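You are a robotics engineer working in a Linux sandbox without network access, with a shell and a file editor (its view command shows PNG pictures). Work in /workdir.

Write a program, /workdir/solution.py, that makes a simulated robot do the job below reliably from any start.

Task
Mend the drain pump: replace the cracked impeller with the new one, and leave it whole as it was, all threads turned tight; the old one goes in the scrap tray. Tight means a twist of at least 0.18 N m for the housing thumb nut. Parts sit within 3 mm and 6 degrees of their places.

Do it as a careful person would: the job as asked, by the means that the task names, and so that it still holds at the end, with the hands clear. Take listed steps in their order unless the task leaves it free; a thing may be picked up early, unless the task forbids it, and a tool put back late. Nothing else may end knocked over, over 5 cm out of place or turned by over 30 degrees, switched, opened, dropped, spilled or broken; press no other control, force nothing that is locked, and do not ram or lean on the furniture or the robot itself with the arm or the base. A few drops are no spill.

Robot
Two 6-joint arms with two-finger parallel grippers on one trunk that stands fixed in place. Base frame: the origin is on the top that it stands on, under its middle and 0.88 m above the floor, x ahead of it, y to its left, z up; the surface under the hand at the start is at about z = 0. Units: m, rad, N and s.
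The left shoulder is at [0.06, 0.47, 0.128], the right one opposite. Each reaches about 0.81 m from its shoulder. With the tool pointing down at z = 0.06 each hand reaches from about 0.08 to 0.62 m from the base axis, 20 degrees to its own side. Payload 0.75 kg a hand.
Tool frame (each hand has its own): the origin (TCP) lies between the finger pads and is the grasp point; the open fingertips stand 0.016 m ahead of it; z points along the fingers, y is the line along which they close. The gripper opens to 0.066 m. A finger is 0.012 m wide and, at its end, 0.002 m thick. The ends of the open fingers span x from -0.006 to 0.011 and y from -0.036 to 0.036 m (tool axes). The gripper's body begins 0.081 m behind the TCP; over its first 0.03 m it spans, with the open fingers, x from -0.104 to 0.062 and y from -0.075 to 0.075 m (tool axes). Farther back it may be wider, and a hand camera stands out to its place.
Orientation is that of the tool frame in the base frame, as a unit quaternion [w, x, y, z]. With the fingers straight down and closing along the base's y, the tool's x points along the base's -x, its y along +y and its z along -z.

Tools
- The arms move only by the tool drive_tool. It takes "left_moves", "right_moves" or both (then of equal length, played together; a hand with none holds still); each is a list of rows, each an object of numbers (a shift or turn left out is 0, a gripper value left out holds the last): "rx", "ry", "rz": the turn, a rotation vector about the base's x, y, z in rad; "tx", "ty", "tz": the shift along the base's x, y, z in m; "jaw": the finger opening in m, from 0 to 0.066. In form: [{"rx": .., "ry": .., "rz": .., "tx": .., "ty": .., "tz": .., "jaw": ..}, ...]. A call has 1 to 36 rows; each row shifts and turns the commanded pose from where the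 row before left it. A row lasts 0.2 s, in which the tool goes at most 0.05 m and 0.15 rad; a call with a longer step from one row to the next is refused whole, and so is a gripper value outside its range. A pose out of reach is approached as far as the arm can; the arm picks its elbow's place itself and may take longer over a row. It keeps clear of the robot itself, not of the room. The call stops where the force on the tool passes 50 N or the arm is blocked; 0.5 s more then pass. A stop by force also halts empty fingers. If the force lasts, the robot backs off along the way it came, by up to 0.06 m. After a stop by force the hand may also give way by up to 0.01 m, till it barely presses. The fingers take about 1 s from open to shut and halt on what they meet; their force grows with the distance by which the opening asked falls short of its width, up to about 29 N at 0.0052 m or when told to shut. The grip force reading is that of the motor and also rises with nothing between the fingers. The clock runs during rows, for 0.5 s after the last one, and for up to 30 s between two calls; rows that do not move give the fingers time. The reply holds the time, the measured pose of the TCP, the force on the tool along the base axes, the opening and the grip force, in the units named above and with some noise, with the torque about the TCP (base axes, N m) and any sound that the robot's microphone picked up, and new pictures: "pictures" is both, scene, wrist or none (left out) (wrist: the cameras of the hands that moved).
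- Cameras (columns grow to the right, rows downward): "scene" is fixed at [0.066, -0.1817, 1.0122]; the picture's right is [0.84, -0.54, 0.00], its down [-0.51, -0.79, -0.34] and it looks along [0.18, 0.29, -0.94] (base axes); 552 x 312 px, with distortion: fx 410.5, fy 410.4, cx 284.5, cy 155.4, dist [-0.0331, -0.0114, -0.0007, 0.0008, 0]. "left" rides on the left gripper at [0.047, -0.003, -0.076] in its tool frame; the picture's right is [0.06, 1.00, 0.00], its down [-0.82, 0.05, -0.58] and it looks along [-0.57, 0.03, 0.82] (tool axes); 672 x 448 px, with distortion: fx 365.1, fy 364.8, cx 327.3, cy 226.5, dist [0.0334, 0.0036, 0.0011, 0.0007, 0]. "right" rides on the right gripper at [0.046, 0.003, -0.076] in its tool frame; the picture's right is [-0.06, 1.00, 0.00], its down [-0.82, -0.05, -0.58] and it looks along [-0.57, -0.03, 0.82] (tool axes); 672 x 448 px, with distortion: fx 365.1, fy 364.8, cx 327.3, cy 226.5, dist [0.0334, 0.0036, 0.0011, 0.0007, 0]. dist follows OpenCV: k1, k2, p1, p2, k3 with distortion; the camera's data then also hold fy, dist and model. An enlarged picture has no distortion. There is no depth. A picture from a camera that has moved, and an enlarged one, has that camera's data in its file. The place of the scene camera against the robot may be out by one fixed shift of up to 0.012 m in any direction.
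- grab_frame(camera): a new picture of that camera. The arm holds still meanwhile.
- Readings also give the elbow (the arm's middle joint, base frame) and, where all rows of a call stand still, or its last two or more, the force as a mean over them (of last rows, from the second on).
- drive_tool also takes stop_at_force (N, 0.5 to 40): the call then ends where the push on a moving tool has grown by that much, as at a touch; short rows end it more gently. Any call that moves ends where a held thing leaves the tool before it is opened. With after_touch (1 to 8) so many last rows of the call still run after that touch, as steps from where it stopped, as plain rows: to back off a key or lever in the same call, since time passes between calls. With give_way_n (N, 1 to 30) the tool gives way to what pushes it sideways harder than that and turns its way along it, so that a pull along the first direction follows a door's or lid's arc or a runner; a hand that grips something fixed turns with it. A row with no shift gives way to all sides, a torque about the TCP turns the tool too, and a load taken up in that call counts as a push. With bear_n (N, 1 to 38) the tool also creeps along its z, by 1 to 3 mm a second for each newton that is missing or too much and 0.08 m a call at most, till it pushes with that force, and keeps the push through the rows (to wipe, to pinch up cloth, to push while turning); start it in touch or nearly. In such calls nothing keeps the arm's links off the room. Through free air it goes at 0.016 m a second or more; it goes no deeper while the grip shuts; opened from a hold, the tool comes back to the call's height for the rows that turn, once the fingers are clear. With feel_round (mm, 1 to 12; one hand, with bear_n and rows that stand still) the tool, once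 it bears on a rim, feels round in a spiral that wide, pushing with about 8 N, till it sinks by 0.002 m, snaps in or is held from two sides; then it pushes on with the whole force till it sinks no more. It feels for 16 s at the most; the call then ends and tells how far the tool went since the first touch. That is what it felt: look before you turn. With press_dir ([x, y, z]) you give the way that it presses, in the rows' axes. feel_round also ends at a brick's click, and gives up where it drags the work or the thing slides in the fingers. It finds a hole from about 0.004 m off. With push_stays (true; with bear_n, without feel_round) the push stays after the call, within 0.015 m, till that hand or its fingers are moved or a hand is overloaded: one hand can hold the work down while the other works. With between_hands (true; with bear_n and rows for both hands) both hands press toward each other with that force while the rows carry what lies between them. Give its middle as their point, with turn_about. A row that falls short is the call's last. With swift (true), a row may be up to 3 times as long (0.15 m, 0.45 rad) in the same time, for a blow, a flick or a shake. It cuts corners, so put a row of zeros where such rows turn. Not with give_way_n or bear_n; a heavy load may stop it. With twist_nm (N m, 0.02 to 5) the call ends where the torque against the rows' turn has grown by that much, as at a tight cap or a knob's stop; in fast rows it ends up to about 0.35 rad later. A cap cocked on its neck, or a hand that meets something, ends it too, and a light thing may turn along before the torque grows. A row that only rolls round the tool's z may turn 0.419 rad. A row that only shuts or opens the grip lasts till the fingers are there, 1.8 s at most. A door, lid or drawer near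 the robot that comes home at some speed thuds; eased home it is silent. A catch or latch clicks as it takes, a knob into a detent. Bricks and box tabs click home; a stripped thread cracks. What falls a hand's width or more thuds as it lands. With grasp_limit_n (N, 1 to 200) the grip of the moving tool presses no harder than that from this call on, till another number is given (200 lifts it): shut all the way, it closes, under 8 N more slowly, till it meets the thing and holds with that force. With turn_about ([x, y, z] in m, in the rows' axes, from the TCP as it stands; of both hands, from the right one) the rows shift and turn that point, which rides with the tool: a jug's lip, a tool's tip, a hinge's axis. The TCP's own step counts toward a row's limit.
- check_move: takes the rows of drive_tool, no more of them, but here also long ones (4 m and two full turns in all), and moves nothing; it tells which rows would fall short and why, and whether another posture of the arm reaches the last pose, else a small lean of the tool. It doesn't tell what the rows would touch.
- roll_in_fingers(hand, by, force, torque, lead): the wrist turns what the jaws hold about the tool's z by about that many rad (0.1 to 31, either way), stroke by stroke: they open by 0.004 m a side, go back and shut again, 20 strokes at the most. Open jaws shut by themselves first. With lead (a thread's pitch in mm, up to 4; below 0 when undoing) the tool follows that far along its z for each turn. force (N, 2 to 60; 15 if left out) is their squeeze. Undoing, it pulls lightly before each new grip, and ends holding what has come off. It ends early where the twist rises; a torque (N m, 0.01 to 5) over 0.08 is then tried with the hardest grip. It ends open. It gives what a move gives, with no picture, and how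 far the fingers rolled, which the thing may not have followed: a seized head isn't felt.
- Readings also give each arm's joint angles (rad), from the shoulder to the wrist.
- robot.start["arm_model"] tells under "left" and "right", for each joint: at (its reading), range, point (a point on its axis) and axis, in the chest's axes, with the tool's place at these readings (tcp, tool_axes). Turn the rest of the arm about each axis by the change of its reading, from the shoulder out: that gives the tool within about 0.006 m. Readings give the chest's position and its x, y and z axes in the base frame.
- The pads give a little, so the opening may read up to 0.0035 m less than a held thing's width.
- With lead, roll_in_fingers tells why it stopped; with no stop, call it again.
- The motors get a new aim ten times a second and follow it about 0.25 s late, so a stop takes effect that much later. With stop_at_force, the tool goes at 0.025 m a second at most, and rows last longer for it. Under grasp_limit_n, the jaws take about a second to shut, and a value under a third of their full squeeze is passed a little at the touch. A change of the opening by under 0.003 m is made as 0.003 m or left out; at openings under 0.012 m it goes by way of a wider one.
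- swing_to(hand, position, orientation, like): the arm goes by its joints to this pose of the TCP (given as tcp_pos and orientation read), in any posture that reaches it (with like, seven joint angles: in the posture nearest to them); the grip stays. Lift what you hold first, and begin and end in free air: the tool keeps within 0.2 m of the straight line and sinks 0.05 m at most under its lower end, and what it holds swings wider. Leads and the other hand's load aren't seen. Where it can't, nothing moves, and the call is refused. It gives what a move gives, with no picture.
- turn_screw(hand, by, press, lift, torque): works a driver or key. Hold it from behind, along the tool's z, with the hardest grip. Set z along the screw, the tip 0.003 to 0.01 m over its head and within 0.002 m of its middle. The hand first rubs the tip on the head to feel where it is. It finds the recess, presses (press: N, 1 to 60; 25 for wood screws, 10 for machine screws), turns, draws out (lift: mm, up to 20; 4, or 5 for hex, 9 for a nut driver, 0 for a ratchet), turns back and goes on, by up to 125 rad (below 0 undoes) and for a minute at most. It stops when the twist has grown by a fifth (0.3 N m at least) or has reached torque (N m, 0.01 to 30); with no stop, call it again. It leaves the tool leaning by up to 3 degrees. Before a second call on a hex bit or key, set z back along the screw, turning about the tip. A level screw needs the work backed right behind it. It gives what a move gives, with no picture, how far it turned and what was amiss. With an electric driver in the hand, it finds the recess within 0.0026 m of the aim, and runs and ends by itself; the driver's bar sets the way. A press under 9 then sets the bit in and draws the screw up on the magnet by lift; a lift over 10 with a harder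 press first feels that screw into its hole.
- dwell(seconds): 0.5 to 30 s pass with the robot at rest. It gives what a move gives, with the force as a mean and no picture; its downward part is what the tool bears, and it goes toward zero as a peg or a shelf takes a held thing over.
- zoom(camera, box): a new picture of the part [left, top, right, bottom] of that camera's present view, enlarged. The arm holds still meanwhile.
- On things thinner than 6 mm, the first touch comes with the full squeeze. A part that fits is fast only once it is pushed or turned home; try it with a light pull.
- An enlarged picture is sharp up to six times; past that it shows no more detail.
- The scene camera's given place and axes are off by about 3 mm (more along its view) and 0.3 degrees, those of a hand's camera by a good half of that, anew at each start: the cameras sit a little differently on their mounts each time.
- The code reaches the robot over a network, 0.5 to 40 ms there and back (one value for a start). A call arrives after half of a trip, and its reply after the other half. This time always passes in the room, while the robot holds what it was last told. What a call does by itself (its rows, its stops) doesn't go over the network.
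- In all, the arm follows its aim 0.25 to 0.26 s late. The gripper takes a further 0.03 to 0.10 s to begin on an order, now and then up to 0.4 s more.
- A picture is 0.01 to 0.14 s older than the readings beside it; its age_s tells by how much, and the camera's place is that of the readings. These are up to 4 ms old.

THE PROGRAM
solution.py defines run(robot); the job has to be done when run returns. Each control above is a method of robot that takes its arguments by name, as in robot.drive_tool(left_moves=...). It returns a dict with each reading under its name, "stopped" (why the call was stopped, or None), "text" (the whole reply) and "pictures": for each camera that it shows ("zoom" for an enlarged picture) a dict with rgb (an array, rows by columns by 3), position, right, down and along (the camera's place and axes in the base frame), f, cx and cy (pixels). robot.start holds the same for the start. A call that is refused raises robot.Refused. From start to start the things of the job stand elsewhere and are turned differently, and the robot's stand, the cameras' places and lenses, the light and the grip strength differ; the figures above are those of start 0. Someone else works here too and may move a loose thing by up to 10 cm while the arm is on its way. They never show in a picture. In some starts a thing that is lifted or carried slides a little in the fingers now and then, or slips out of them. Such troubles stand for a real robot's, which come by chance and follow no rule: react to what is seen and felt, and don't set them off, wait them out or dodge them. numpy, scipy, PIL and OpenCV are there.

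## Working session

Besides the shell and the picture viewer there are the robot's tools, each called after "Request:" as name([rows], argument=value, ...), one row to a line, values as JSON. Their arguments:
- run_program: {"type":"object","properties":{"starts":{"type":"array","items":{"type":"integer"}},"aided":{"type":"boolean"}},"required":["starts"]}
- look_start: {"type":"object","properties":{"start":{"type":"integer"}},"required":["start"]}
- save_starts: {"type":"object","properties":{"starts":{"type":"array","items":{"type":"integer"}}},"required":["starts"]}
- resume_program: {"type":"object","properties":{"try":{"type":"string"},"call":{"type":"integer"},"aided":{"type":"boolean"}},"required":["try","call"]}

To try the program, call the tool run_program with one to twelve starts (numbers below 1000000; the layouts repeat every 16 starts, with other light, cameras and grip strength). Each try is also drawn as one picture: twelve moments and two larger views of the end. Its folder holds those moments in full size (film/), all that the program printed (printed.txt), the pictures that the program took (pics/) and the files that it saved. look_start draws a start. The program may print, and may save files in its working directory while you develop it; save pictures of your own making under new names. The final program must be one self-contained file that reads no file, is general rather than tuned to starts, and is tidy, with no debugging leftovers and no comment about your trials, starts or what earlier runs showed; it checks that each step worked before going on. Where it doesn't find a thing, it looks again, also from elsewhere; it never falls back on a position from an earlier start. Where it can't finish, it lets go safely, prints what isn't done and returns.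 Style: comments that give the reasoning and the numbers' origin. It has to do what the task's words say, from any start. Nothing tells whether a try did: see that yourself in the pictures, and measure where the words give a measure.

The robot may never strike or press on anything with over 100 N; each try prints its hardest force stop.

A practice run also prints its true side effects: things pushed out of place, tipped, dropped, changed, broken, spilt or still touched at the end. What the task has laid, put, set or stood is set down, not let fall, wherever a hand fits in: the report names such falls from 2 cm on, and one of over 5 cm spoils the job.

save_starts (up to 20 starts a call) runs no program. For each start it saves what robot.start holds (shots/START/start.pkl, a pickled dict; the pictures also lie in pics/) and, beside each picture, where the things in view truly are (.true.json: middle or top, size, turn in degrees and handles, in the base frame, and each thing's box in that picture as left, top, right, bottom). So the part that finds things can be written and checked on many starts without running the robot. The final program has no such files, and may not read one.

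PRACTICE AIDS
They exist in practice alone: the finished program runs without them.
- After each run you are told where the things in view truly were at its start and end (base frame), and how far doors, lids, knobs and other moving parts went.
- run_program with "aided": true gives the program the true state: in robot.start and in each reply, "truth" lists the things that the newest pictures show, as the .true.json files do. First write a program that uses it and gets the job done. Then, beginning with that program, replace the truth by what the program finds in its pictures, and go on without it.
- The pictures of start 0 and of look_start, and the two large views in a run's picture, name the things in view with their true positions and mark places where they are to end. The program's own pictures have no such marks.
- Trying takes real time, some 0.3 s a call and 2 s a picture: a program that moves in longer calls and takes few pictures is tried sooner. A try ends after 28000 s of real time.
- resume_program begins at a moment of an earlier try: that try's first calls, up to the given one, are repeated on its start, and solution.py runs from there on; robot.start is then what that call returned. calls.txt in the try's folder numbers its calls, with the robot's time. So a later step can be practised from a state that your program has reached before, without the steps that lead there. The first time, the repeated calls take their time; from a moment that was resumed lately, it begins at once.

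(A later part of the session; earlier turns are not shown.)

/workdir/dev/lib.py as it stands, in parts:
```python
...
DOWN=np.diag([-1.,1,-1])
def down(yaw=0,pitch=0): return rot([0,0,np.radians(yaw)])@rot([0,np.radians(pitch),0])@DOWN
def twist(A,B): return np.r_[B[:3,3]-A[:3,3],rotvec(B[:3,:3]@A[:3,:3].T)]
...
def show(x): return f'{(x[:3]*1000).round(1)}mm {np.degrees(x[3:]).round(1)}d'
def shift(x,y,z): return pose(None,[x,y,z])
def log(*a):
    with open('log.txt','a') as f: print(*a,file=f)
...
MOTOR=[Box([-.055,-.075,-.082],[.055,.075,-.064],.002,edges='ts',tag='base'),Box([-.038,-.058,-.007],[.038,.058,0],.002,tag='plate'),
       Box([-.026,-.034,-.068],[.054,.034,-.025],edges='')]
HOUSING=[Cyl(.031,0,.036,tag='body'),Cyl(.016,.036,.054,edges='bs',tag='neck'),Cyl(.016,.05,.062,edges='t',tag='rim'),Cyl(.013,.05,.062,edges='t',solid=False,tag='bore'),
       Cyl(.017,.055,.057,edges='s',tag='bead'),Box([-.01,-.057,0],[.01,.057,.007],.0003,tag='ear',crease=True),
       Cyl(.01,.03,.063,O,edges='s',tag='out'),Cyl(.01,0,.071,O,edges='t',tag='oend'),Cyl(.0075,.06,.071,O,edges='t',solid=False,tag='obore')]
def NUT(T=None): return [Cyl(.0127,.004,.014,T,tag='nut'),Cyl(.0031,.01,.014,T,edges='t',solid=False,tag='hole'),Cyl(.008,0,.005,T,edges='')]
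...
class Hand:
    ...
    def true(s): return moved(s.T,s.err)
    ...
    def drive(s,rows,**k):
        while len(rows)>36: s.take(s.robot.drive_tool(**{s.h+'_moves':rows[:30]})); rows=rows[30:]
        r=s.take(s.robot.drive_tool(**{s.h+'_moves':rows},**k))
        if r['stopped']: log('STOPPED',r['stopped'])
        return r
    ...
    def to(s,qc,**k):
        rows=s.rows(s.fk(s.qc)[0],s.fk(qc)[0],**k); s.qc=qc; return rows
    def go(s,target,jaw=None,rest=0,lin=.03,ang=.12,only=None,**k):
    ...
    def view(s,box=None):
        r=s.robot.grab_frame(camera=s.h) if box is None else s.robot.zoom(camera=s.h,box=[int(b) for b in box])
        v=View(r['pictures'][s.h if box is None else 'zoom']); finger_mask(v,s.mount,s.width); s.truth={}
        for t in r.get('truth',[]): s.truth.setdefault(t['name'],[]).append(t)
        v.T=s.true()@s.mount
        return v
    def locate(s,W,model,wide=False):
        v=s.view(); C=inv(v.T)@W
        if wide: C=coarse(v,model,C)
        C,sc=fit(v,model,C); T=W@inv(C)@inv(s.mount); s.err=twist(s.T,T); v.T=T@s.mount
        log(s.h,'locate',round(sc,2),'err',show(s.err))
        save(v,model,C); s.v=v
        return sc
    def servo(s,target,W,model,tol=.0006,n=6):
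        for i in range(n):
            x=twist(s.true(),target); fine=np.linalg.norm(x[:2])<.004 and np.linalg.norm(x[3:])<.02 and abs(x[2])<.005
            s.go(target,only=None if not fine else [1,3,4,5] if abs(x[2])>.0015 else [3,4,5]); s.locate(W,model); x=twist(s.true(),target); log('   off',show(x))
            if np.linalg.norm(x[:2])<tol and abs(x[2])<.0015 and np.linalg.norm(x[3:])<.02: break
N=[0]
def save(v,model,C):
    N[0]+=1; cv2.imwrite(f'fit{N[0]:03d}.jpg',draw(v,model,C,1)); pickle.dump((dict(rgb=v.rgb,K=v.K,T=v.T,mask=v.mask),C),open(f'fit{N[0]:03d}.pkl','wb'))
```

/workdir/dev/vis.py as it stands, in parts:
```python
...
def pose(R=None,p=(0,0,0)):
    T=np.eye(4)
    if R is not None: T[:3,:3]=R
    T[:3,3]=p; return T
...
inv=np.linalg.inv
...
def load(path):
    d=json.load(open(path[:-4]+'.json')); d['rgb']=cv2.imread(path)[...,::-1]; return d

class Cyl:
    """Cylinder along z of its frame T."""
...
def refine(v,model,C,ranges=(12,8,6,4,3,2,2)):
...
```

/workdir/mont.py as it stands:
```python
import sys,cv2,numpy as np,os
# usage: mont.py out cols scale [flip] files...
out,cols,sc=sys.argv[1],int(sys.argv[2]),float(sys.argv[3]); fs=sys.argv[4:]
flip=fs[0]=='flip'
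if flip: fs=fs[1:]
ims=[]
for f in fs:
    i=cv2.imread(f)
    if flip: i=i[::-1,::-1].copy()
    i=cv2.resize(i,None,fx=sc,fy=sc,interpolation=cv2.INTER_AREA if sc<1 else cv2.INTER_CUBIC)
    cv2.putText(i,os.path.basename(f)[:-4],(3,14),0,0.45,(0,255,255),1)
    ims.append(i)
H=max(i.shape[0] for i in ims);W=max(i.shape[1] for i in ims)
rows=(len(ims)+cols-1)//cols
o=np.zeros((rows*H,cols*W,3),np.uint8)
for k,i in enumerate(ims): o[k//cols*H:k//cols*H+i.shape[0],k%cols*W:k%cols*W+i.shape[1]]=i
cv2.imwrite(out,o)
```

```bash
cd /workdir && D=$(ls -d runs/* | tail -1); head -n 30 $D/log.txt; tail -n +31 $D/log.txt | grep -E -B1 '^    |click|left' | grep -v '^--' | cut -c1-150; python3 mont.py pics/m1.png 4 0.55 flip $(ls $D/fit*.jpg | awk 'NR%4==0')
```

```text
calib [ 1.4  0.8 -1.9]mm [-0.3 -0.1 -0. ]d 0.10780180106398904
calib [ 0.3 -0.4 -1. ]mm [ 0.1 -0.   0.2]d 0.14081832034832764
right t 2.9 go None [ -74.6 -163.6  -54.3]mm [ 1.1 -0.7 -0.5]d res [ 1.   1.6 -4.1]mm [-0.3  0.1 -0.5]d lag [ -5. -11.   7.  -0. -15.   4.] F [ 1.3   4.    2.6  -0.11  0.   -0.06]
left t 6.8 go None [ -49.5  -89.7 -115.1]mm [ -1.3   0.1 -89.8]d res [ 1.1 -0.3  2.3]mm [-0.2  0.1 -0.2]d lag [ 2.  1. -4.  2. -3. -8.] F [-0.2  -0.2   2.5   0.01  0.12  0.07]
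left locate 0.88 err [ 3.6 -2.1  0.7]mm [ 1.3 -2.3 -2.3]d
left t 8.9 go None [ -2.5   1.8 -48.4]mm [-1.5  2.3  2.1]d res [ 0.8  0.6 -0.1]mm [-0.1 -0.2  0.6]d lag [ -6.  -1.   2.   1. -10.   3.] F [ 0.3  -0.5   1.1   0.08  0.   -0.04]
left locate 0.76 err [ 2.5 -1.9 -0. ]mm [ 1.4 -2.5 -2.7]d
left t 10.4 go None [  1.9   0.4 -16.4]mm [-0.3  0.   1. ]d res [ 0.8 -0.5  0.6]mm [0.1 0.2 0.6]d lag [-8.  3. -6.  2. -4. 10.] F [-0.1  -1.7   2.6   0.09  0.   -0.13]
left locate 0.74 err [ 2.2 -2.  -0. ]mm [ 1.5 -2.3 -3. ]d
   off [ 1.1 -0.4  0.6]mm [-0.   0.   0.8]d
left t 11.6 go [3, 4, 5] [ 1.1 -0.4  0.6]mm [-0.   0.   0.8]d res [ 0.5 -0.5  0.9]mm [-0.1  0.1 -0.1]d lag [-1. -9. -8. -0. -8.  4.] F [ 1.4  -2.2  -0.7   0.06  0.07 -0.07]
left locate 0.73 err [ 2.2 -2.  -0.2]mm [ 1.4 -2.4 -3. ]d
   off [ 0.5 -0.5  1.1]mm [-0.1  0.2 -0.1]d
left t 12.7 go [3, 4, 5] [ 0.5 -0.5  1.1]mm [-0.1  0.2 -0.1]d res [ 0.  -0.8  1.1]mm [-0.   0.3  0. ]d lag [ -1.  -9.  -8.   2. -10.  -2.] F [ 0.    0.5  -0.8   0.07  0.08  0.07]
left locate 0.69 err [ 2.5 -2.  -0.1]mm [ 1.6 -2.3 -3.2]d
   off [-0.3 -0.8  1. ]mm [-0.2  0.3  0.2]d
left t 13.8 go [3, 4, 5] [-0.3 -0.8  1. ]mm [-0.2  0.3  0.2]d res [-1.1  1.   1.2]mm [0.2 0.5 0.2]d lag [ -1.  -9. -10.   4.  -2.   5.] F [ 1.6  -2.5   0.7   0.   -0.04 -0.03]
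left locate 0.69 err [ 2.4 -1.8  0.1]mm [ 1.6 -2.2 -3.2]d
   off [-1.   0.8  1. ]mm [0.2 0.4 0.2]d
left t 14.9 go [3, 4, 5] [-1.   0.8  1. ]mm [0.2 0.4 0.2]d res [0.6 0.8 1.1]mm [ 0.2 -0.   0. ]d lag [-1. -9. -8. -2. -3.  8.] F [ 1.2  -1.9  -0.4  -0.06 -0.08 -0.04]
left locate 0.7 err [ 2.7 -2.   0.1]mm [ 1.5 -2.4 -3.2]d
   off [0.3 1.  1.1]mm [0.3 0.1 0.1]d
left t 16.0 go [3, 4, 5] [0.3 1.  1.1]mm [0.3 0.1 0.1]d res [0.5 0.8 1.1]mm [0.2 0.1 0.1]d lag [-1. -9. -8. -6. -0.  7.] F [ 0.8  -1.5  -0.4  -0.05  0.05  0.02]
left locate 0.71 err [ 2.1 -2.  -0. ]mm [ 1.4 -2.4 -2.9]d
   off [1.1 0.8 1.2]mm [ 0.3  0.  -0.3]d
0 19.5 w 0.0237 27.4 F [-0.2  -0.8   4.1  -0.1   0.07 -0.12] lag [ 1. -9. -8.  1. -7. 14.] []
    [([0.25, 0.102, 0.108], -47.0, 0), ([0.25, 0.055, 0.064], -90.0, 0)]
1 23.5 w 0.0241 27.9 F [ 1.3   0.2   3.5  -0.01  0.06 -0.1 ] lag [ 1. -9. -8.  1. -7. 10.] []
    [([0.25, 0.102, 0.108], 4.0, 0), ([0.25, 0.055, 0.064], -90.0, 0)]
2 27.5 w 0.0241 28.1 F [-0.7   0.7   2.7  -0.15  0.04 -0.2 ] lag [ 1. -9. -8.  1. -5. 16.] []
    [([0.25, 0.102, 0.108], 54.0, 0), ([0.25, 0.055, 0.064], -90.0, 0)]
5 38.6 w 0.0241 29.0 F [ 1.3  -0.1   3.3   0.09  0.13 -0.07] lag [ 1. -9. -8.  1. -7. 12.] []
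    [([0.25, 0.102, 0.109], -153.0, 0), ([0.25, 0.055, 0.064], -90.0, 0)]
8 50.2 w 0.0241 28.1 F [ 0.7  -0.5   5.1   0.06  0.13 -0.12] lag [ 1. -7. -8.  1. -7. 12.] []
    [([0.25, 0.102, 0.109], 2.0, 0), ([0.25, 0.055, 0.064], -90.0, 0)]
11 61.4 w 0.0237 27.8 F [-0.4   1.9   2.3   0.   -0.08 -0.11] lag [ 1. -7. -8. -1. -7. 12.] []
    [([0.25, 0.102, 0.11], 156.0, 0), ([0.25, 0.055, 0.064], -90.0, 0)]
14 72.6 w 0.0237 28.4 F [ 1.8  -2.2   4.8   0.12  0.   -0.21] lag [ 1. -7. -8.  1. -3. 12.] []
    [([0.25, 0.102, 0.11], -50.0, 0), ([0.25, 0.055, 0.064], -90.0, 0)]
17 83.7 w 0.0237 27.7 F [ 0.3   0.6   5.    0.04  0.06 -0.12] lag [ 1. -7. -8.  1. -3. 14.] []
    [([0.25, 0.102, 0.11], 104.0, 0), ([0.25, 0.055, 0.064], -90.0, 0)]
20 94.5 w 0.0237 28.2 F [ 1.1  -1.8   5.2   0.1   0.15 -0.12] lag [ 1. -5. -9.  1. -5. 14.] []
    [([0.25, 0.102, 0.111], -102.0, 0), ([0.25, 0.055, 0.064], -90.0, 0)]
left t 97.2 go None [-0.1 -0.4  3.4]mm [ 0.3  0.4 -1.1]d res [ 0.8 -1.2  1.3]mm [-0.6  0.1  0. ]d lag [ -4.   1. -18.   0.  -3.  -4.] F [-3.    6.   -
23 106.8 w 0.0241 27.9 F [-2.1   3.7   2.4  -0.01  0.07 -0.13] lag [ -4.  -2. -15.   0.  -7.  15.] []
    [([0.25, 0.102, 0.111], 52.0, 0), ([0.25, 0.055, 0.064], -90.0, 0)]
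26 117.6 w 0.0241 28.5 F [-0.8   3.    3.8   0.07  0.29 -0.12] lag [ -2.  -4. -13.  -2. -10.   9.] []
    [([0.25, 0.102, 0.112], -153.0, 0), ([0.25, 0.055, 0.064], -90.0, 0)]
29 128.8 w 0.0241 28.8 F [ 0.4   1.9   4.5   0.03  0.28 -0.1 ] lag [ -2.  -4. -13.  -2.  -7.  11.] []
    [([0.25, 0.102, 0.112], 1.0, 0), ([0.25, 0.055, 0.064], -90.0, 0)]
32 140.3 w 0.0237 28.9 F [-0.7   3.3   3.5  -0.1   0.16 -0.12] lag [ -2.  -4. -11.  -2.  -7.   6.] []
    [([0.25, 0.102, 0.113], 154.0, 0), ([0.25, 0.055, 0.064], -90.0, 0)]
35 151.3 w 0.0237 28.4 F [-2.1   5.2   2.4  -0.1   0.19 -0.16] lag [ -4.  -4. -11.   0.  -9.  13.] []
    [([0.25, 0.102, 0.113], -51.0, 0), ([0.25, 0.055, 0.064], -90.0, 0)]
38 162.5 w 0.0237 27.6 F [-0.2   2.8   5.6   0.13  0.3  -0.13] lag [ -4.  -4. -11.   0. -10.   9.] []
    [([0.25, 0.102, 0.113], 101.0, 0), ([0.25, 0.055, 0.064], -90.0, 0)]
41 173.3 w 0.0237 28.4 F [-1.3   2.5   3.   -0.04  0.17 -0.08] lag [ -2.  -4. -11.  -2.  -9.  13.] []
    [([0.25, 0.102, 0.114], -105.0, 0), ([0.25, 0.055, 0.064], -90.0, 0)]
left t 176.0 go None [-0.  -0.1  4.1]mm [-0.4 -0.1 -0.2]d res [-0.  -0.5  1.7]mm [-0.2 -0.1  0.3]d lag [ -3. -22. -16.   1.  -4.  -0.] F [ 0.8  -2.8  
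44 185.4 w 0.0241 28.5 F [ 0.3  -1.2  -0.2  -0.06 -0.07 -0.07] lag [ -3. -18. -11.  -1.  -8.  13.] []
    [([0.25, 0.102, 0.114], 57.0, 0), ([0.25, 0.055, 0.064], -90.0, 0)]
47 196.7 w 0.0237 28.3 F [ 0.4  -0.4  -0.3  -0.04  0.01 -0.06] lag [ -3. -18. -11.  -1.  -4.  16.] []
    [([0.25, 0.102, 0.114], -144.0, 0), ([0.25, 0.055, 0.064], -90.0, 0)]
50 207.6 w 0.0237 28.4 F [ 1.3  -1.    1.2  -0.01  0.01 -0.04] lag [ -3. -18. -11.  -1.  -6.  16.] []
    [([0.25, 0.102, 0.114], 17.0, 0), ([0.25, 0.055, 0.064], -90.0, 0)]
53 218.4 w 0.0241 28.4 F [ 0.8  -1.8  -0.1   0.04  0.12 -0.05] lag [ -5. -18. -11.   1.  -6.   9.] []
    [([0.25, 0.102, 0.114], -179.0, 0), ([0.25, 0.055, 0.064], -90.0, 0)]
56 229.8 w 0.0237 28.2 F [ 0.   -0.5   0.4  -0.04 -0.06 -0.1 ] lag [ -3. -18. -11.   1.  -6.  13.] []
    [([0.25, 0.102, 0.114], -20.0, 0), ([0.25, 0.055, 0.064], -90.0, 0)]
59 241.1 w 0.0241 29.0 F [ 1.8  -1.3  -0.9   0.01  0.09 -0.05] lag [ -3. -18. -11.  -1.  -6.  11.] []
    [([0.25, 0.102, 0.114], 144.0, 0), ([0.25, 0.055, 0.064], -90.0, 0)]
62 252.3 w 0.0237 27.9 F [-1.2   1.    0.2  -0.04 -0.06 -0.07] lag [ -5. -18. -11.   3.  -8.  13.] []
    [([0.25, 0.102, 0.114], -55.0, 0), ([0.25, 0.055, 0.064], -90.0, 0)]
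65 262.9 w 0.0237 27.8 F [-1.   -0.2   0.5  -0.02 -0.06 -0.11] lag [ -3. -18. -11.  -1.  -8.  13.] []
    [([0.25, 0.102, 0.114], 102.0, 0), ([0.25, 0.055, 0.064], -90.0, 0)]
68 274.0 w 0.0241 28.3 F [ 1.7  -2.7  -0.6   0.03  0.05 -0.06] lag [ -3. -18. -11.   1.  -6.  11.] []
    [([0.25, 0.102, 0.114], -97.0, 0), ([0.25, 0.055, 0.064], -90.0, 0)]
```

View /workdir/pics/m1.png

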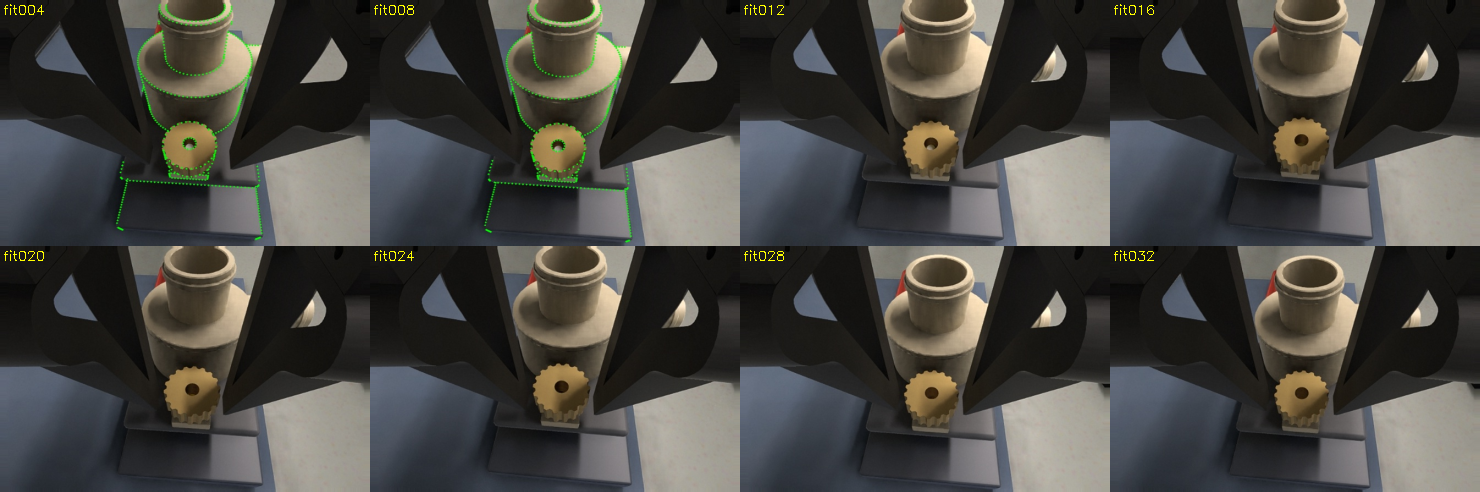

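```bash
cd /workdir && cat >> dev/lib.py <<'E'
def restore(robot,run):
    L,R,*rest=pickle.load(open(f'/workdir/runs/{run}/state.pkl','rb')); L.robot=R.robot=robot
    return (L,R,*rest)
def snap(H,*names,box=None):
    v=H.view(box); N[0]+=1; cv2.imwrite(f'fit{N[0]:03d}.jpg',v.rgb[...,::-1]); pickle.dump((dict(rgb=v.rgb,K=v.K,T=v.T,mask=v.mask),None),open(f'fit{N[0]:03d}.pkl','wb'))
    o=[(n[-8:],t['centre'],t['yaw'],t['tilt']) for n in H.truth for t in H.truth[n] if any(k in n for k in names)]
    log('## snap',N[0],o); return o
E
cat > solution.py <<'E'
import sys
sys.path.insert(0,'/workdir/dev')
from lib import *
def run(robot):
    L,R,W=restore(robot,'009_start0')
    def at(z,x=0,y=0): return W@pose(down(-90),[x,.047+y,z])@shift(-.002,0,-.016)
    M=MOTOR+HOUSING+[Cyl(.015,.01,.05,shift(0,.047,0),edges='')]
    L.servo(at(.020),W,M,n=3)
    L.drive([{'jaw':.0}]); snap(L,'nut')
    L.go(shift(0,0,.012)@L.true(),only=[1,3,4,5]); snap(L,'nut','motor')
    L.go(at(.045)); L.locate(W,M)
    R.go(W@pose(down(110,-45),[.11,-.12,.06]))
    R.go(W@pose(down(125,-45),[.085,-.04,.02])); snap(R); snap(R,box=[230,150,440,290])
    for dx,dy in((0,0),(.0012,0),(0,.002),(-.003,0)):
        v=L.view(); C,sc=refine(v,NUT(),inv(L.mount)@pose(DOWN,[.002,0,.023])); G=L.mount@C; save(v,NUT(),C); log('## in hand',sc,show(twist(pose(DOWN),G)))
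        L.servo(at(.030,dx,dy),W,M,n=5); snap(L,'nut')
        L.go(shift(0,0,-.016)@L.true(),only=[1,3,4,5],lin=.003); L.locate(W,M); log('## at',show(twist(at(0),L.true())),L.w);snap(L,'nut'); snap(R,box=[230,150,440,290])
        L.go(at(.034)); L.locate(W,M)
    pickle.dump((L,R,W),open('state.pkl','wb'))
E
```

```text
(no output)
```

Request:
resume_program(try="009_start0", call=210, aided=true)

```text
start 0: the program ran to its end; ended at 331 s after 84 calls; force stops 0; side effects: drainer nut0 is still touched; picture: runs/010_start0/film.png
truly, at the start (base frame, m): pump housing middle [0.23, 0.055, 0.125], turned -90.0 degrees; new impeller middle [0.436, 0.214, 0.02], turned -155.0 degrees; housing thumb nut middle [0.25, 0.102, 0.108], turned -90.0 degrees; housing thumb nut middle [0.25, 0.008, 0.108], turned -90.0 degrees; cracked impeller middle [0.25, 0.055, 0.113], turned -90.0 degrees; drainer scrap top [0.265, -0.105, 0.016], turned -90.0 degrees; scrap tray middle [0.265, -0.105, 0.024], turned -90.0 degrees; drain pump motor middle [0.25, 0.055, 0.064], turned -90.0 degrees; sponge middle [0.459, -0.065, 0.556]; drain pump work board middle [0.335, 0.016, 0.006], turned -90.0 degrees; order card middle [0.46, 0.036, 0.541], turned -180.0 degrees; drain pump leaflet middle [0.605, 0.186, 0.133], turned -90.0 degrees; counter zero key middle [0.507, -0.192, 0.033], slid to -0.0 (shut 0.0, open 0.003); token counter switch middle [0.5, -0.227, 0.029], turned to -0.0 degrees (shut 0.0, open 40.0); token counter weighing pan middle [0.585, -0.174, 0.085], slid to 0.0 (shut -0.002, open 0.024); ink pad middle [0.605, -0.083, 0.548], turned -88.0 degrees
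truly, at the end (base frame, m): pump housing middle [0.23, 0.055, 0.125], turned -90.0 degrees; new impeller middle [0.436, 0.215, 0.02], turned -155.0 degrees; housing thumb nut middle [0.249, 0.1, 0.126], turned -45.0 degrees; housing thumb nut middle [0.25, 0.008, 0.108], turned -90.0 degrees; cracked impeller middle [0.25, 0.055, 0.113], turned -90.0 degrees; drainer scrap top [0.265, -0.105, 0.016], turned -90.0 degrees; drain pump work board middle [0.335, 0.015, 0.006], turned -90.0 degrees; drain pump motor middle [0.25, 0.055, 0.064], turned -90.0 degrees; scrap tray middle [0.265, -0.105, 0.024], turned -90.0 degrees; counter zero key middle [0.507, -0.192, 0.033], slid to -0.0 (shut 0.0, open 0.003); token counter switch middle [0.5, -0.227, 0.029], turned to -0.0 degrees (shut 0.0, open 40.0); token counter weighing pan middle [0.585, -0.174, 0.085], slid to 0.0 (shut -0.002, open 0.024); drain pump leaflet middle [0.605, 0.186, 0.133], turned -90.0 degrees
truly, parts that move: counter zero key slides from 0 (shut) to 3 (open) mm: -0 at the start, -0 to -0 on the way, -0 at the end; token counter switch turns from 0 (shut) to 40 (open) degrees: -0 at the start, -0 to -0 on the way, -0 at the end; token counter weighing pan slides from -2 (shut) to 24 (open) mm: 0 at the start, 0 to 0 on the way, 0 at the end; print key slides from 0 (shut) to 3 (open) mm: -0 at the start, -0 to -0 on the way, -0 at the end
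```

```bash
cd /workdir && D=$(ls -d runs/* | tail -1); grep -E '##|STOP|off' $D/log.txt | cut -c1-170; python3 mont.py pics/m1.png 4 0.55 flip $(grep '## snap' $D/log.txt | awk -v d=$D '{printf "%s/fit%03d.jpg\n",d,$3}')
```

```text
   off [-1.1 -0.7  0.4]mm [0.8 0.7 0.4]d
   off [ 0.2 -1.2  2.4]mm [ 0.3 -0.   0.1]d
   off [ 0.4 -1.6  1.8]mm [ 0.  -0.1 -0.3]d
## snap 4 [('humb nut', [0.25, 0.102, 0.114], -45.0, 0), ('humb nut', [0.25, 0.008, 0.108], -90.0, 0)]
## snap 5 [('humb nut', [0.25, 0.103, 0.125], -45.0, 1), ('humb nut', [0.25, 0.008, 0.108], -90.0, 0), ('mp motor', [0.25, 0.055, 0.064], -90.0, 0)]
## snap 7 []
## snap 8 []
## in hand 0.6170212765957447 [ 2.7  0.  18.8]mm [-0.3 -0.6 -2.5]d
   off [ 0.8  0.8 -0.8]mm [-0.1 -0.4  0.3]d
   off [ 0.9  0.4 -0.6]mm [-0.1 -0.4  0.1]d
   off [ 0.   0.8 -0.6]mm [-0.2 -0.2  0. ]d
   off [-0.   0.8 -0.6]mm [-0.2 -0.2  0.1]d
   off [-0.4 -0.6 -0.6]mm [-0.3 -0.1 -0.2]d
## snap 15 [('humb nut', [0.25, 0.103, 0.126], -45.0, 1), ('humb nut', [0.25, 0.008, 0.108], -90.0, 0)]
## at [ 0.1  0.8 18.8]mm [1.9 0.8 0.3]d [-2.9   4.9   7.   -0.1  -0.05  0.02]
## snap 17 [('humb nut', [0.25, 0.102, 0.114], -45.0, 0), ('humb nut', [0.25, 0.008, 0.108], -90.0, 0)]
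## snap 18 []
## in hand 0.7391304347826086 [ 2.3  0.2 18.6]mm [ -0.8  -2.8 -16.1]d
   off [-0.4  1.4 -1.3]mm [-0.4  0.1  0.1]d
   off [-0.7 -0.7  1.3]mm [-1.1  0.1 -0.1]d
   off [ 0.1 -0.3  1.3]mm [-1.1 -0.2 -0.3]d
## snap 24 [('humb nut', [0.251, 0.101, 0.124], -45.0, 1), ('humb nut', [0.25, 0.008, 0.108], -90.0, 0)]
## at [ 0.2  0.6 18.9]mm [2.8 1.  0.2]d [-4.7   6.7   9.2  -0.02 -0.07  0.  ]
## snap 26 [('humb nut', [0.25, 0.102, 0.114], -45.0, 0), ('humb nut', [0.25, 0.008, 0.108], -90.0, 0)]
## snap 27 []
## in hand 0.6875 [ 1.9  0.1 19.3]mm [-0.8 -1.9 -2.3]d
   off [-0.3  1.1 -1.9]mm [-0.1 -0.1  0.1]d
   off [-0.5  0.6 -1. ]mm [-0.4 -0.1  0.2]d
   off [-0.2 -0.7 -0.7]mm [-0.8 -0.2 -0.2]d
   off [ 0.6 -0.3 -0.6]mm [-0.6 -0.4 -0.1]d
   off [ 0.1 -0.6 -0.6]mm [-0.6 -0.4  0.1]d
## snap 35 [('humb nut', [0.25, 0.104, 0.126], -45.0, 1), ('humb nut', [0.25, 0.008, 0.108], -90.0, 0)]
## at [ 0.1  1.1 18.9]mm [ 1.9  0.9 -0. ]d [-1.8   3.7   6.8   0.06 -0.01 -0.01]
## snap 37 [('humb nut', [0.25, 0.102, 0.114], -45.0, 0), ('humb nut', [0.25, 0.008, 0.108], -90.0, 0)]
## snap 38 []
## in hand 0.6666666666666666 [ 1.8 -0.  18.8]mm [-0.4 -3.   0.9]d
   off [-0.7  0.3 -1.4]mm [-0.4 -1.  -0.2]d
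   off [-0.4  0.6 -1.4]mm [-0.3 -1.1 -0.2]d
   off [-0.3 -0.7  0.8]mm [-0.2 -0.4 -0.2]d
   off [ 0.7 -0.3  1. ]mm [-0.  -0.4  0.1]d
   off [-0.  -0.6  1. ]mm [-0.1 -0.2  0.2]d
## snap 46 [('humb nut', [0.247, 0.101, 0.124], -45.0, 2), ('humb nut', [0.25, 0.008, 0.108], -90.0, 0)]
## at [-2.8  0.2 22.9]mm [ 1.1  1.  -0.3]d [-3.    6.7  13.4   0.19 -0.11 -0.01]
## snap 48 [('humb nut', [0.247, 0.101, 0.118], -45.0, 1), ('humb nut', [0.25, 0.008, 0.108], -90.0, 0)]
## snap 49 []
```

View /workdir/pics/m1.png

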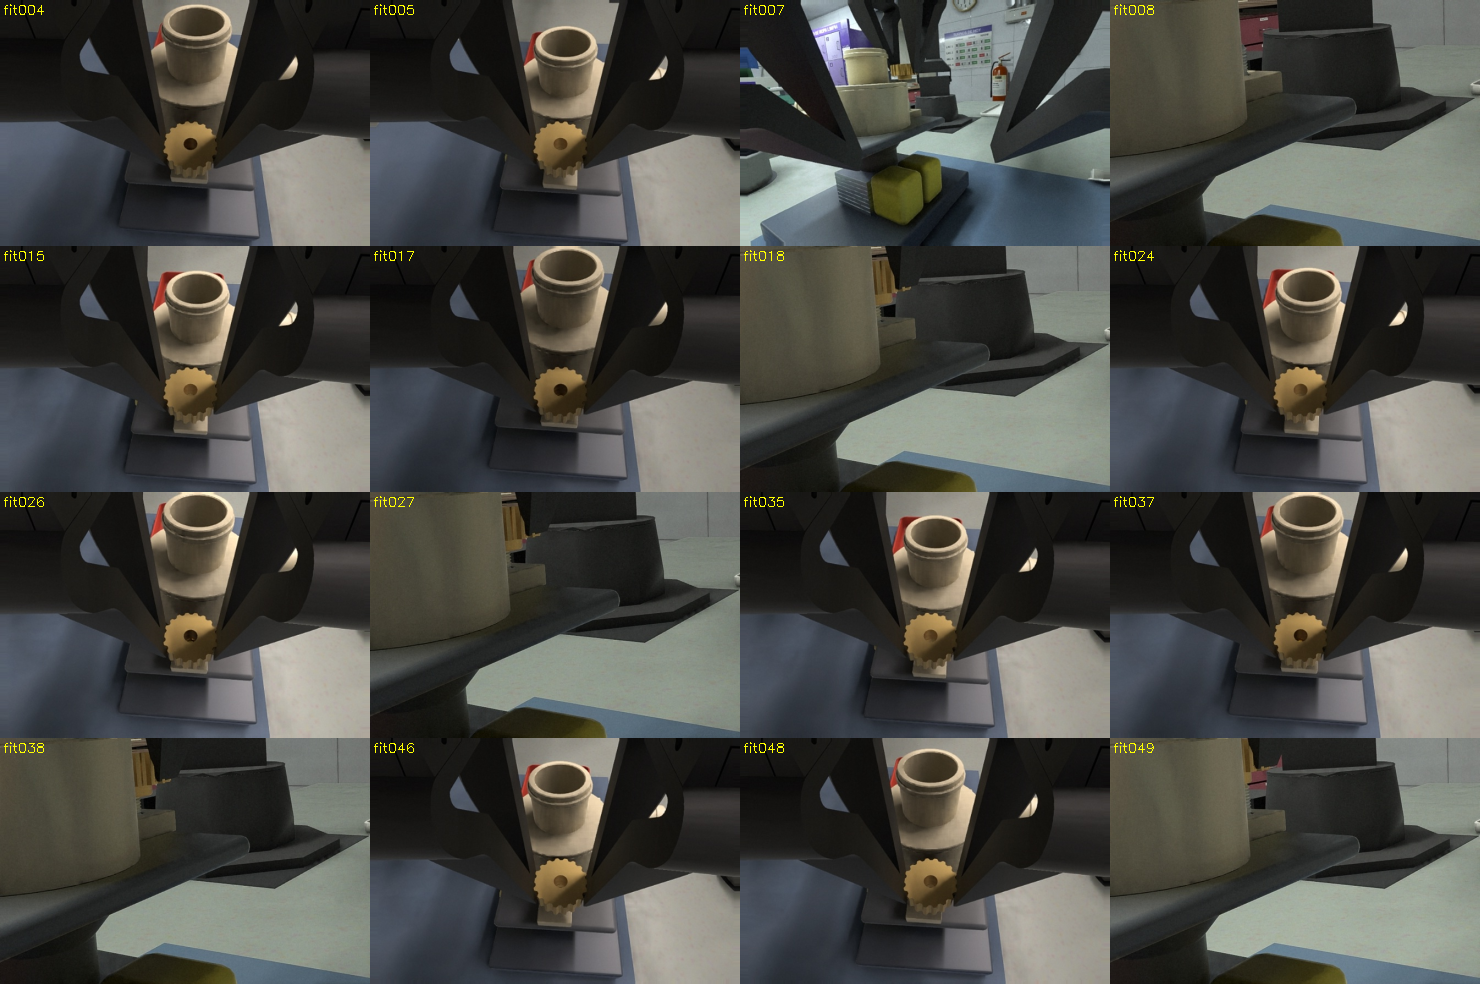

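```bash
cd /workdir && tail -n 2 runs/010_start0/calls.txt; cat > solution.py <<'E'
import sys
sys.path.insert(0,'/workdir/dev')
from lib import *
def run(robot):
    L,R,W=restore(robot,'009_start0')
    def at(z,x=0,y=0): return W@pose(down(-90),[x,.047+y,z])@shift(-.002,0,-.016)
    M=MOTOR+HOUSING+[Cyl(.015,.01,.05,shift(0,.047,0),edges='')]
    e6=np.eye(6)[5]
    def roll(a,ang=.3): return L.to(L.qc+e6*a,ang=ang,ease=False)
    def extra(r): return [l for l in r['text'].split('\n') if not l.startswith(('right','chest','left','time','truth'))]
    L.servo(at(.017),W,M,n=2); snap(L,'nut',box=[250,130,420,243])
    A=np.radians(25)
    L.drive(roll(A))
    for i in range(60):
        if i==25: L.drive(roll(-A)); L.go(at(.0145),only=[1,3,4,5]); L.locate(W,M); snap(L,'nut'); L.drive(roll(A))
        if i<38:
            r=L.drive([{'jaw':.018}]+roll(-2*A)); log('##' if i<2 or extra(r) else '',i,L.w,((L.qc-L.q)*1000).round(),extra(r))
        else:
            L.drive([{'jaw':.018}]);tight=0
            for k in range(5):
                r=L.drive(roll(-2*A/5)); lag=(L.qc-L.q)*1000; log('##',i,k,L.w[5],lag[5].round(),extra(r))
                if L.w[5]>.19: tight=1;break
            if tight: break
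        L.drive([{'jaw':.033}]+roll(2*A))
    snap(L,'nut','motor')
    L.drive([{'jaw':.033}]+roll((k+1)*2*A/5));L.drive([{'jaw':.018}])
    for k in range(20):
        r=L.drive(roll(-A/10)+[{},{},{}]); log('##',k,L.w,((L.qc-L.q)*1000).round(),L.width,L.grip,extra(r))
        if k%3==2: snap(L,'nut','motor')
    pickle.dump((L,R,W),open('state.pkl','wb'))
E
```

```text
293 330.5 s drive_tool
294 330.5 s grab_frame
```

Request:
resume_program(try="009_start0", call=210, aided=true)

```text
start 0: the program ran to its end; ended at 452 s after 136 calls; force stops 0; side effects: drainer nut0 is still touched; drainer housing is still touched; picture: runs/011_start0/film.png
truly, at the start (base frame, m): pump housing middle [0.23, 0.055, 0.125], turned -90.0 degrees; new impeller middle [0.436, 0.214, 0.02], turned -155.0 degrees; housing thumb nut middle [0.25, 0.102, 0.108], turned -90.0 degrees; housing thumb nut middle [0.25, 0.008, 0.108], turned -90.0 degrees; cracked impeller middle [0.25, 0.055, 0.113], turned -90.0 degrees; drainer scrap top [0.265, -0.105, 0.016], turned -90.0 degrees; scrap tray middle [0.265, -0.105, 0.024], turned -90.0 degrees; drain pump motor middle [0.25, 0.055, 0.064], turned -90.0 degrees; sponge middle [0.459, -0.065, 0.556]; drain pump work board middle [0.335, 0.016, 0.006], turned -90.0 degrees; order card middle [0.46, 0.036, 0.541], turned -180.0 degrees; drain pump leaflet middle [0.605, 0.186, 0.133], turned -90.0 degrees; counter zero key middle [0.507, -0.192, 0.033], slid to -0.0 (shut 0.0, open 0.003); token counter switch middle [0.5, -0.227, 0.029], turned to -0.0 degrees (shut 0.0, open 40.0); token counter weighing pan middle [0.585, -0.174, 0.085], slid to 0.0 (shut -0.002, open 0.024); ink pad middle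 [0.605, -0.083, 0.548], turned -88.0 degrees
truly, at the end (base frame, m): pump housing middle [0.23, 0.055, 0.125], turned -90.0 degrees; new impeller middle [0.436, 0.215, 0.02], turned -155.0 degrees; housing thumb nut middle [0.25, 0.102, 0.108], turned 76.0 degrees; housing thumb nut middle [0.25, 0.008, 0.108], turned -90.0 degrees; drainer scrap top [0.265, -0.105, 0.016], turned -90.0 degrees; drain pump motor middle [0.25, 0.055, 0.064], turned -90.0 degrees; drain pump work board middle [0.335, 0.015, 0.006], turned -90.0 degrees; scrap tray middle [0.265, -0.105, 0.024], turned -90.0 degrees; drain pump leaflet middle [0.605, 0.186, 0.133], turned -90.0 degrees; token counter switch middle [0.5, -0.227, 0.029], turned to -0.0 degrees (shut 0.0, open 40.0); wash card middle [0.246, -0.535, 0.001], turned -175.0 degrees; counter zero key middle [0.507, -0.192, 0.033], slid to -0.0 (shut 0.0, open 0.003); print key middle [0.518, -0.474, 0.098], slid to -0.0 (shut 0.0, open 0.003); token counter weighing pan middle [0.585, -0.174, 0.085], slid to 0.0 (shut -0.002, open 0.024); sponge middle [0.459, -0.065, 0.556]
truly, parts that move: counter zero key slides from 0 (shut) to 3 (open) mm: -0 at the start, -0 to -0 on the way, -0 at the end; token counter switch turns from 0 (shut) to 40 (open) degrees: -0 at the start, -0 to -0 on the way, -0 at the end; token counter weighing pan slides from -2 (shut) to 24 (open) mm: 0 at the start, 0 to 0 on the way, 0 at the end; print key slides from 0 (shut) to 3 (open) mm: -0 at the start, -0 to -0 on the way, -0 at the end
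```

```bash
cd /workdir && D=$(ls -d runs/* | tail -1); grep -E '##|STOP' $D/log.txt | cut -c1-190; cp $D/fit00$(grep '## snap' $D/log.txt | head -1 | awk '{print $3}').jpg pics/m1.jpg
```

```text
## snap 3 [('humb nut', [0.25, 0.102, 0.114], -44.0, 0), ('humb nut', [0.25, 0.008, 0.108], -90.0, 0)]
## 0 [-4.2   7.8   0.3  -0.15 -0.27  0.11] [  3.  -3. -14.   1. -11.  -9.] []
## 1 [-2.    2.8   0.2  -0.18 -0.29  0.08] [  1.  -3. -12.   1. -11. -12.] []
## snap 5 [('humb nut', [0.25, 0.102, 0.111], 175.0, 0), ('humb nut', [0.25, 0.008, 0.108], -90.0, 0)]
## 38 0 0.06 -7.0 []
## 38 1 0.08 -13.0 []
## 38 2 0.08 -9.0 []
## 38 3 0.05 -2.0 []
## 38 4 0.1 -9.0 []
## 39 0 0.12 -11.0 []
## 39 1 0.09 -4.0 []
## 39 2 0.09 -11.0 []
## 39 3 0.1 -11.0 []
## 39 4 0.09 -11.0 []
## 40 0 0.09 -4.0 []
## 40 1 0.07 -11.0 []
## 40 2 0.09 -11.0 []
## 40 3 0.1 -9.0 []
## 40 4 0.27 -11.0 []
## snap 6 [('humb nut', [0.25, 0.102, 0.108], 122.0, 0), ('humb nut', [0.25, 0.008, 0.108], -90.0, 0), ('mp motor', [0.25, 0.055, 0.064], -90.0, 0)]
## 0 [-1.6   2.9   0.4  -0.09 -0.08  0.11] [ -1.  -4. -10.   3.  -6.  -9.] 0.0237 28.2 []
## 1 [ 0.2   1.6   0.4   0.06 -0.15  0.05] [ -1.  -4. -10.   3.  -6.  -2.] 0.0237 27.9 []
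## 2 [-1.6   4.   -0.1   0.08 -0.17  0.09] [ -1.  -4. -10.   3.  -6.  -7.] 0.0237 28.1 []
## snap 7 [('humb nut', [0.25, 0.102, 0.108], 117.0, 0), ('humb nut', [0.25, 0.008, 0.108], -90.0, 0), ('mp motor', [0.25, 0.055, 0.064], -90.0, 0)]
## 3 [-2.3   3.7  -0.3   0.02 -0.19  0.09] [ -1.  -4. -10.   3.  -6.  -5.] 0.0237 28.9 []
## 4 [-2.6   3.4  -0.1  -0.06 -0.13  0.11] [ -1.  -4. -10.   3.  -6.  -4.] 0.0237 28.2 []
## 5 [-0.7   0.4   0.1  -0.06 -0.09  0.06] [ -1.  -4. -10.   2.  -6.  -7.] 0.0237 28.4 []
## snap 8 [('humb nut', [0.25, 0.102, 0.108], 110.0, 0), ('humb nut', [0.25, 0.008, 0.108], -90.0, 0), ('mp motor', [0.25, 0.055, 0.064], -90.0, 0)]
## 6 [-0.3  -0.9   0.6   0.08 -0.17  0.07] [  1.  -4. -10.   2.  -6.   0.] 0.0237 27.7 []
## 7 [ 0.3  -0.6   1.1   0.13 -0.17  0.08] [  1.  -4. -10.   2.  -6.  -2.] 0.0237 28.2 []
## 8 [ 0.   -0.4   0.6   0.1  -0.16  0.07] [  1.  -4. -10.   2.  -6.  -4.] 0.0237 28.0 []
## snap 9 [('humb nut', [0.25, 0.102, 0.108], 102.0, 0), ('humb nut', [0.25, 0.008, 0.108], -90.0, 0), ('mp motor', [0.25, 0.055, 0.064], -90.0, 0)]
## 9 [-0.5   0.6  -0.3   0.05 -0.19  0.07] [  1.  -4. -10.   2.  -6.  -4.] 0.0237 27.4 []
## 10 [ 0.    0.8   0.1   0.12 -0.17  0.09] [  1.  -4. -10.   2.  -6.  -4.] 0.0237 28.6 []
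## 11 [-0.4   0.2   0.4   0.08 -0.2   0.11] [  1.  -4. -10.   2.  -6.   2.] 0.0237 28.0 []
## snap 10 [('humb nut', [0.25, 0.102, 0.108], 95.0, 0), ('humb nut', [0.25, 0.008, 0.108], -90.0, 0), ('mp motor', [0.25, 0.055, 0.064], -90.0, 0)]
## 12 [-0.3  -0.9   0.5   0.09 -0.2   0.06] [  1.  -4. -10.   2.  -6.  -1.] 0.0237 28.2 []
## 13 [-0.4   0.2   1.1   0.13 -0.2   0.06] [  1.  -4. -10.   2.  -6.  -0.] 0.0237 27.6 []
## 14 [ 0.1  -0.6   0.1   0.12 -0.27  0.08] [  1.  -4. -10.   2.  -6.  -0.] 0.0237 28.0 []
## snap 11 [('humb nut', [0.25, 0.102, 0.108], 88.0, 0), ('humb nut', [0.25, 0.008, 0.108], -90.0, 0), ('mp motor', [0.25, 0.055, 0.064], -90.0, 0)]
## 15 [ 0.3  -0.1   0.    0.03 -0.2   0.06] [  1.  -4. -10.   2.  -6.  -4.] 0.0237 27.9 []
## 16 [-1.3   1.3   0.7   0.05 -0.14  0.1 ] [  1.  -4. -10.  -0.  -6.   2.] 0.0237 28.0 []
## 17 [-2.1   4.4  -0.5  -0.06 -0.2   0.08] [  1.  -4. -10.  -0.  -6.  -7.] 0.0237 27.6 []
## snap 12 [('humb nut', [0.25, 0.102, 0.108], 81.0, 0), ('humb nut', [0.25, 0.008, 0.108], -90.0, 0), ('mp motor', [0.25, 0.055, 0.064], -90.0, 0)]
## 18 [-1.7   2.2  -0.5  -0.01 -0.27  0.11] [  1.  -4. -10.  -0.  -6.   3.] 0.0237 27.5 []
## 19 [-1.2   2.9   3.3  -0.09 -0.28  0.26] [  1.  -4. -10.  -2.  -6.  -4.] 0.0237 27.8 []
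```

View /workdir/pics/m1.jpg

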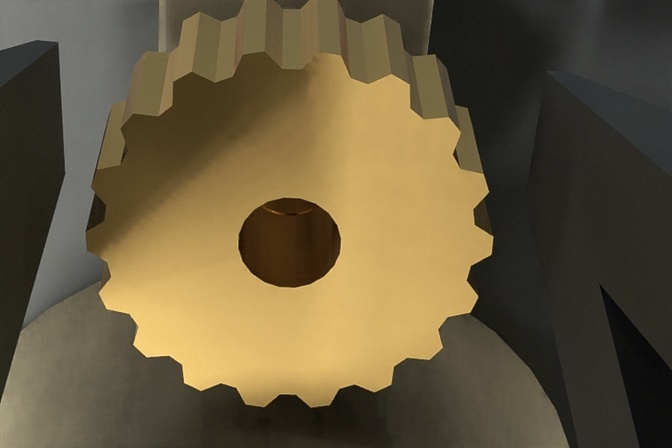

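```bash
cd /workdir && tail -n 1 runs/011_start0/calls.txt; cat > solution.py <<'E'
import sys
sys.path.insert(0,'/workdir/dev')
from lib import *
def run(robot):
    L,R,W=restore(robot,'011_start0')
    for row in({'rz':.003},{'rz':.0004},{'rz':.0004},{'rz':.0014},{'tx':.001},{'tx':.0004},{'tx':.00014},{'tx':.00014},{'tx':.00004},{'tx':.00004}):
        T=R.T; R.drive([row]*36); log('##',row,show(twist(T,R.T)),(36*list(row.values())[0]*(57.3 if 'rz' in row else 1000)))
    e6=np.eye(6)[5]
    def roll(a,ang=.3): return L.to(L.qc+e6*a,ang=ang,ease=False)
    def extra(r): return [l for l in r['text'].split('\n') if not l.startswith(('right','chest','left','time','truth'))]
    A=np.radians(15)
    L.drive([{'jaw':.033}]+roll(np.radians(40)))
    n=0
    for i in range(20):
        L.drive([{'jaw':.018}]);o=[]
        for k in range(6):
            r=L.drive(roll(-2*A/6)); lag=(L.qc-L.q)*1000; o+=[(float(L.w[5]),int(lag[5]))]+extra(r)
        log('##',i,o,L.w)
        if L.w[5]>.15: n+=1; snap(L,'nut','motor')
        L.drive([{'jaw':.033}]+roll(2*A))
        if n>3: break
    pickle.dump((L,R,W),open('state.pkl','wb'))
E
```

```text
346 452.3 s drive_tool
```

Request:
resume_program(try="011_start0", call=346, aided=true)

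```text
start 0: the program ran to its end; ended at 588 s after 79 calls; force stops 0; side effects: none; picture: runs/012_start0/film.png
truly, at the start (base frame, m): pump housing middle [0.23, 0.055, 0.125], turned -90.0 degrees; new impeller middle [0.436, 0.214, 0.02], turned -155.0 degrees; housing thumb nut middle [0.25, 0.102, 0.108], turned -90.0 degrees; housing thumb nut middle [0.25, 0.008, 0.108], turned -90.0 degrees; cracked impeller middle [0.25, 0.055, 0.113], turned -90.0 degrees; drainer scrap top [0.265, -0.105, 0.016], turned -90.0 degrees; scrap tray middle [0.265, -0.105, 0.024], turned -90.0 degrees; drain pump motor middle [0.25, 0.055, 0.064], turned -90.0 degrees; sponge middle [0.459, -0.065, 0.556]; drain pump work board middle [0.335, 0.016, 0.006], turned -90.0 degrees; order card middle [0.46, 0.036, 0.541], turned -180.0 degrees; drain pump leaflet middle [0.605, 0.186, 0.133], turned -90.0 degrees; counter zero key middle [0.507, -0.192, 0.033], slid to -0.0 (shut 0.0, open 0.003); token counter switch middle [0.5, -0.227, 0.029], turned to -0.0 degrees (shut 0.0, open 40.0); token counter weighing pan middle [0.585, -0.174, 0.085], slid to 0.0 (shut -0.002, open 0.024); ink pad middle [0.605, -0.083, 0.548], turned -88.0 degrees
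truly, at the end (base frame, m): pump housing middle [0.23, 0.055, 0.125], turned -90.0 degrees; new impeller middle [0.436, 0.215, 0.02], turned -155.0 degrees; housing thumb nut middle [0.25, 0.102, 0.108], turned -79.0 degrees; housing thumb nut middle [0.25, 0.008, 0.108], turned -90.0 degrees; cracked impeller middle [0.25, 0.055, 0.113], turned -90.0 degrees; drainer scrap top [0.265, -0.105, 0.016], turned -90.0 degrees; drain pump motor middle [0.25, 0.055, 0.064], turned -90.0 degrees; drain pump work board middle [0.335, 0.015, 0.006], turned -90.0 degrees; scrap tray middle [0.265, -0.105, 0.024], turned -90.0 degrees; token counter switch middle [0.5, -0.227, 0.029], turned to -0.0 degrees (shut 0.0, open 40.0); counter zero key middle [0.507, -0.192, 0.033], slid to -0.0 (shut 0.0, open 0.003); drain pump leaflet middle [0.605, 0.186, 0.133], turned -90.0 degrees; print key middle [0.518, -0.474, 0.098], slid to -0.0 (shut 0.0, open 0.003); wash card middle [0.246, -0.535, 0.001], turned -175.0 degrees; token counter weighing pan middle [0.585, -0.174, 0.085], slid to 0.0 (shut -0.002, open 0.024); wash card middle [0.376, -0.524, 0.001], turned -98.0 degrees
truly, parts that move: counter zero key slides from 0 (shut) to 3 (open) mm: -0 at the start, -0 to -0 on the way, -0 at the end; token counter switch turns from 0 (shut) to 40 (open) degrees: -0 at the start, -0 to -0 on the way, -0 at the end; token counter weighing pan slides from -2 (shut) to 24 (open) mm: 0 at the start, 0 to 0 on the way, 0 at the end; print key slides from 0 (shut) to 3 (open) mm: -0 at the start, -0 to -0 on the way, -0 at the end
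```

```bash
cd /workdir && D=$(ls -d runs/* | tail -1); grep -E '##|STOP' $D/log.txt | cut -c1-190
```

```text
## {'rz': 0.003} [ 0.  -0.9 -0.6]mm [-0.  -0.   6.1]d 6.1884
## {'rz': 0.0004} [ 0.  -0.1  0.1]mm [-0.  -0.   0.5]d 0.8251200000000001
## {'rz': 0.0004} [0. 0. 0.]mm [-0.  -0.   0.8]d 0.8251200000000001
## {'rz': 0.0014} [0. 0. 0.]mm [-0.  -0.   2.9]d 2.88792
## {'tx': 0.001} [33.3 -2.7 -0.8]mm [0.1 0.  0.1]d 36.00000000000001
## {'tx': 0.0004} [14.   0.4 -0.6]mm [-0.   0.1  0. ]d 14.400000000000002
## {'tx': 0.00014} [ 3.4 -0.4 -0.1]mm [ 0.  -0.1 -0. ]d 5.039999999999999
## {'tx': 0.00014} [4.2 0.7 0.5]mm [0.1 0.1 0. ]d 5.039999999999999
## {'tx': 4e-05} [0. 0. 0.]mm [0. 0. 0.]d 1.4400000000000002
## {'tx': 4e-05} [0. 0. 0.]mm [0. 0. 0.]d 1.4400000000000002
## 0 [(0.18, -10), (0.18, -12), (0.07, -6), (0.08, -5), (0.15, -3), (0.07, -5)] [-0.8   2.6   0.5  -0.05 -0.29  0.07]
## 1 [(0.11, -5), (0.1, -5), (0.1, -5), (0.09, -4), (0.09, -3), (0.11, 1)] [ 0.    0.7  -0.4   0.02 -0.26  0.11]
## 2 [(0.12, -9), (0.14, -5), (0.11, -6), (0.13, -11), (0.13, -3), (0.12, -5)] [-1.8   3.5   1.   -0.13 -0.23  0.12]
## 3 [(0.11, -9), (0.09, -10), (0.08, -6), (0.07, -9), (0.13, -9), (0.12, -7)] [-0.7   1.   -0.3  -0.13 -0.26  0.12]
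## 4 [(0.09, -7), (0.14, -8), (0.15, -6), (0.17, -11), (0.25, -12), (0.25, -8)] [-1.2   0.9   0.1   0.09 -0.06  0.25]
## snap 1 [('humb nut', [0.25, 0.102, 0.108], -62.0, 0), ('humb nut', [0.25, 0.008, 0.108], -90.0, 0), ('mp motor', [0.25, 0.055, 0.064], -90.0, 0)]
## 5 [(0.27, -10), (0.38, -14), (0.44, -19), (0.48, -19), (0.53, -17), (0.49, -19)] [-1.1   3.9   6.1  -0.08 -0.17  0.49]
## snap 2 [('humb nut', [0.25, 0.102, 0.108], -77.0, 0), ('humb nut', [0.25, 0.008, 0.108], -90.0, 0), ('mp motor', [0.25, 0.055, 0.064], -90.0, 0)]
## 6 [(0.34, -16), (0.28, -14), (0.29, -8), (0.4, -16), (0.5, -21), (0.46, -15)] [-1.1   2.9   6.3  -0.11 -0.22  0.46]
## snap 3 [('humb nut', [0.25, 0.102, 0.108], -78.0, 0), ('humb nut', [0.25, 0.008, 0.108], -90.0, 0), ('mp motor', [0.25, 0.055, 0.064], -90.0, 0)]
## 7 [(0.33, -12), (0.24, -5), (0.2, -6), (0.38, -11), (0.48, -23), (0.52, -10)] [-2.    3.4   5.4  -0.07 -0.23  0.52]
## snap 4 [('humb nut', [0.25, 0.102, 0.108], -79.0, 0), ('humb nut', [0.25, 0.008, 0.108], -90.0, 0), ('mp motor', [0.25, 0.055, 0.064], -90.0, 0)]
```

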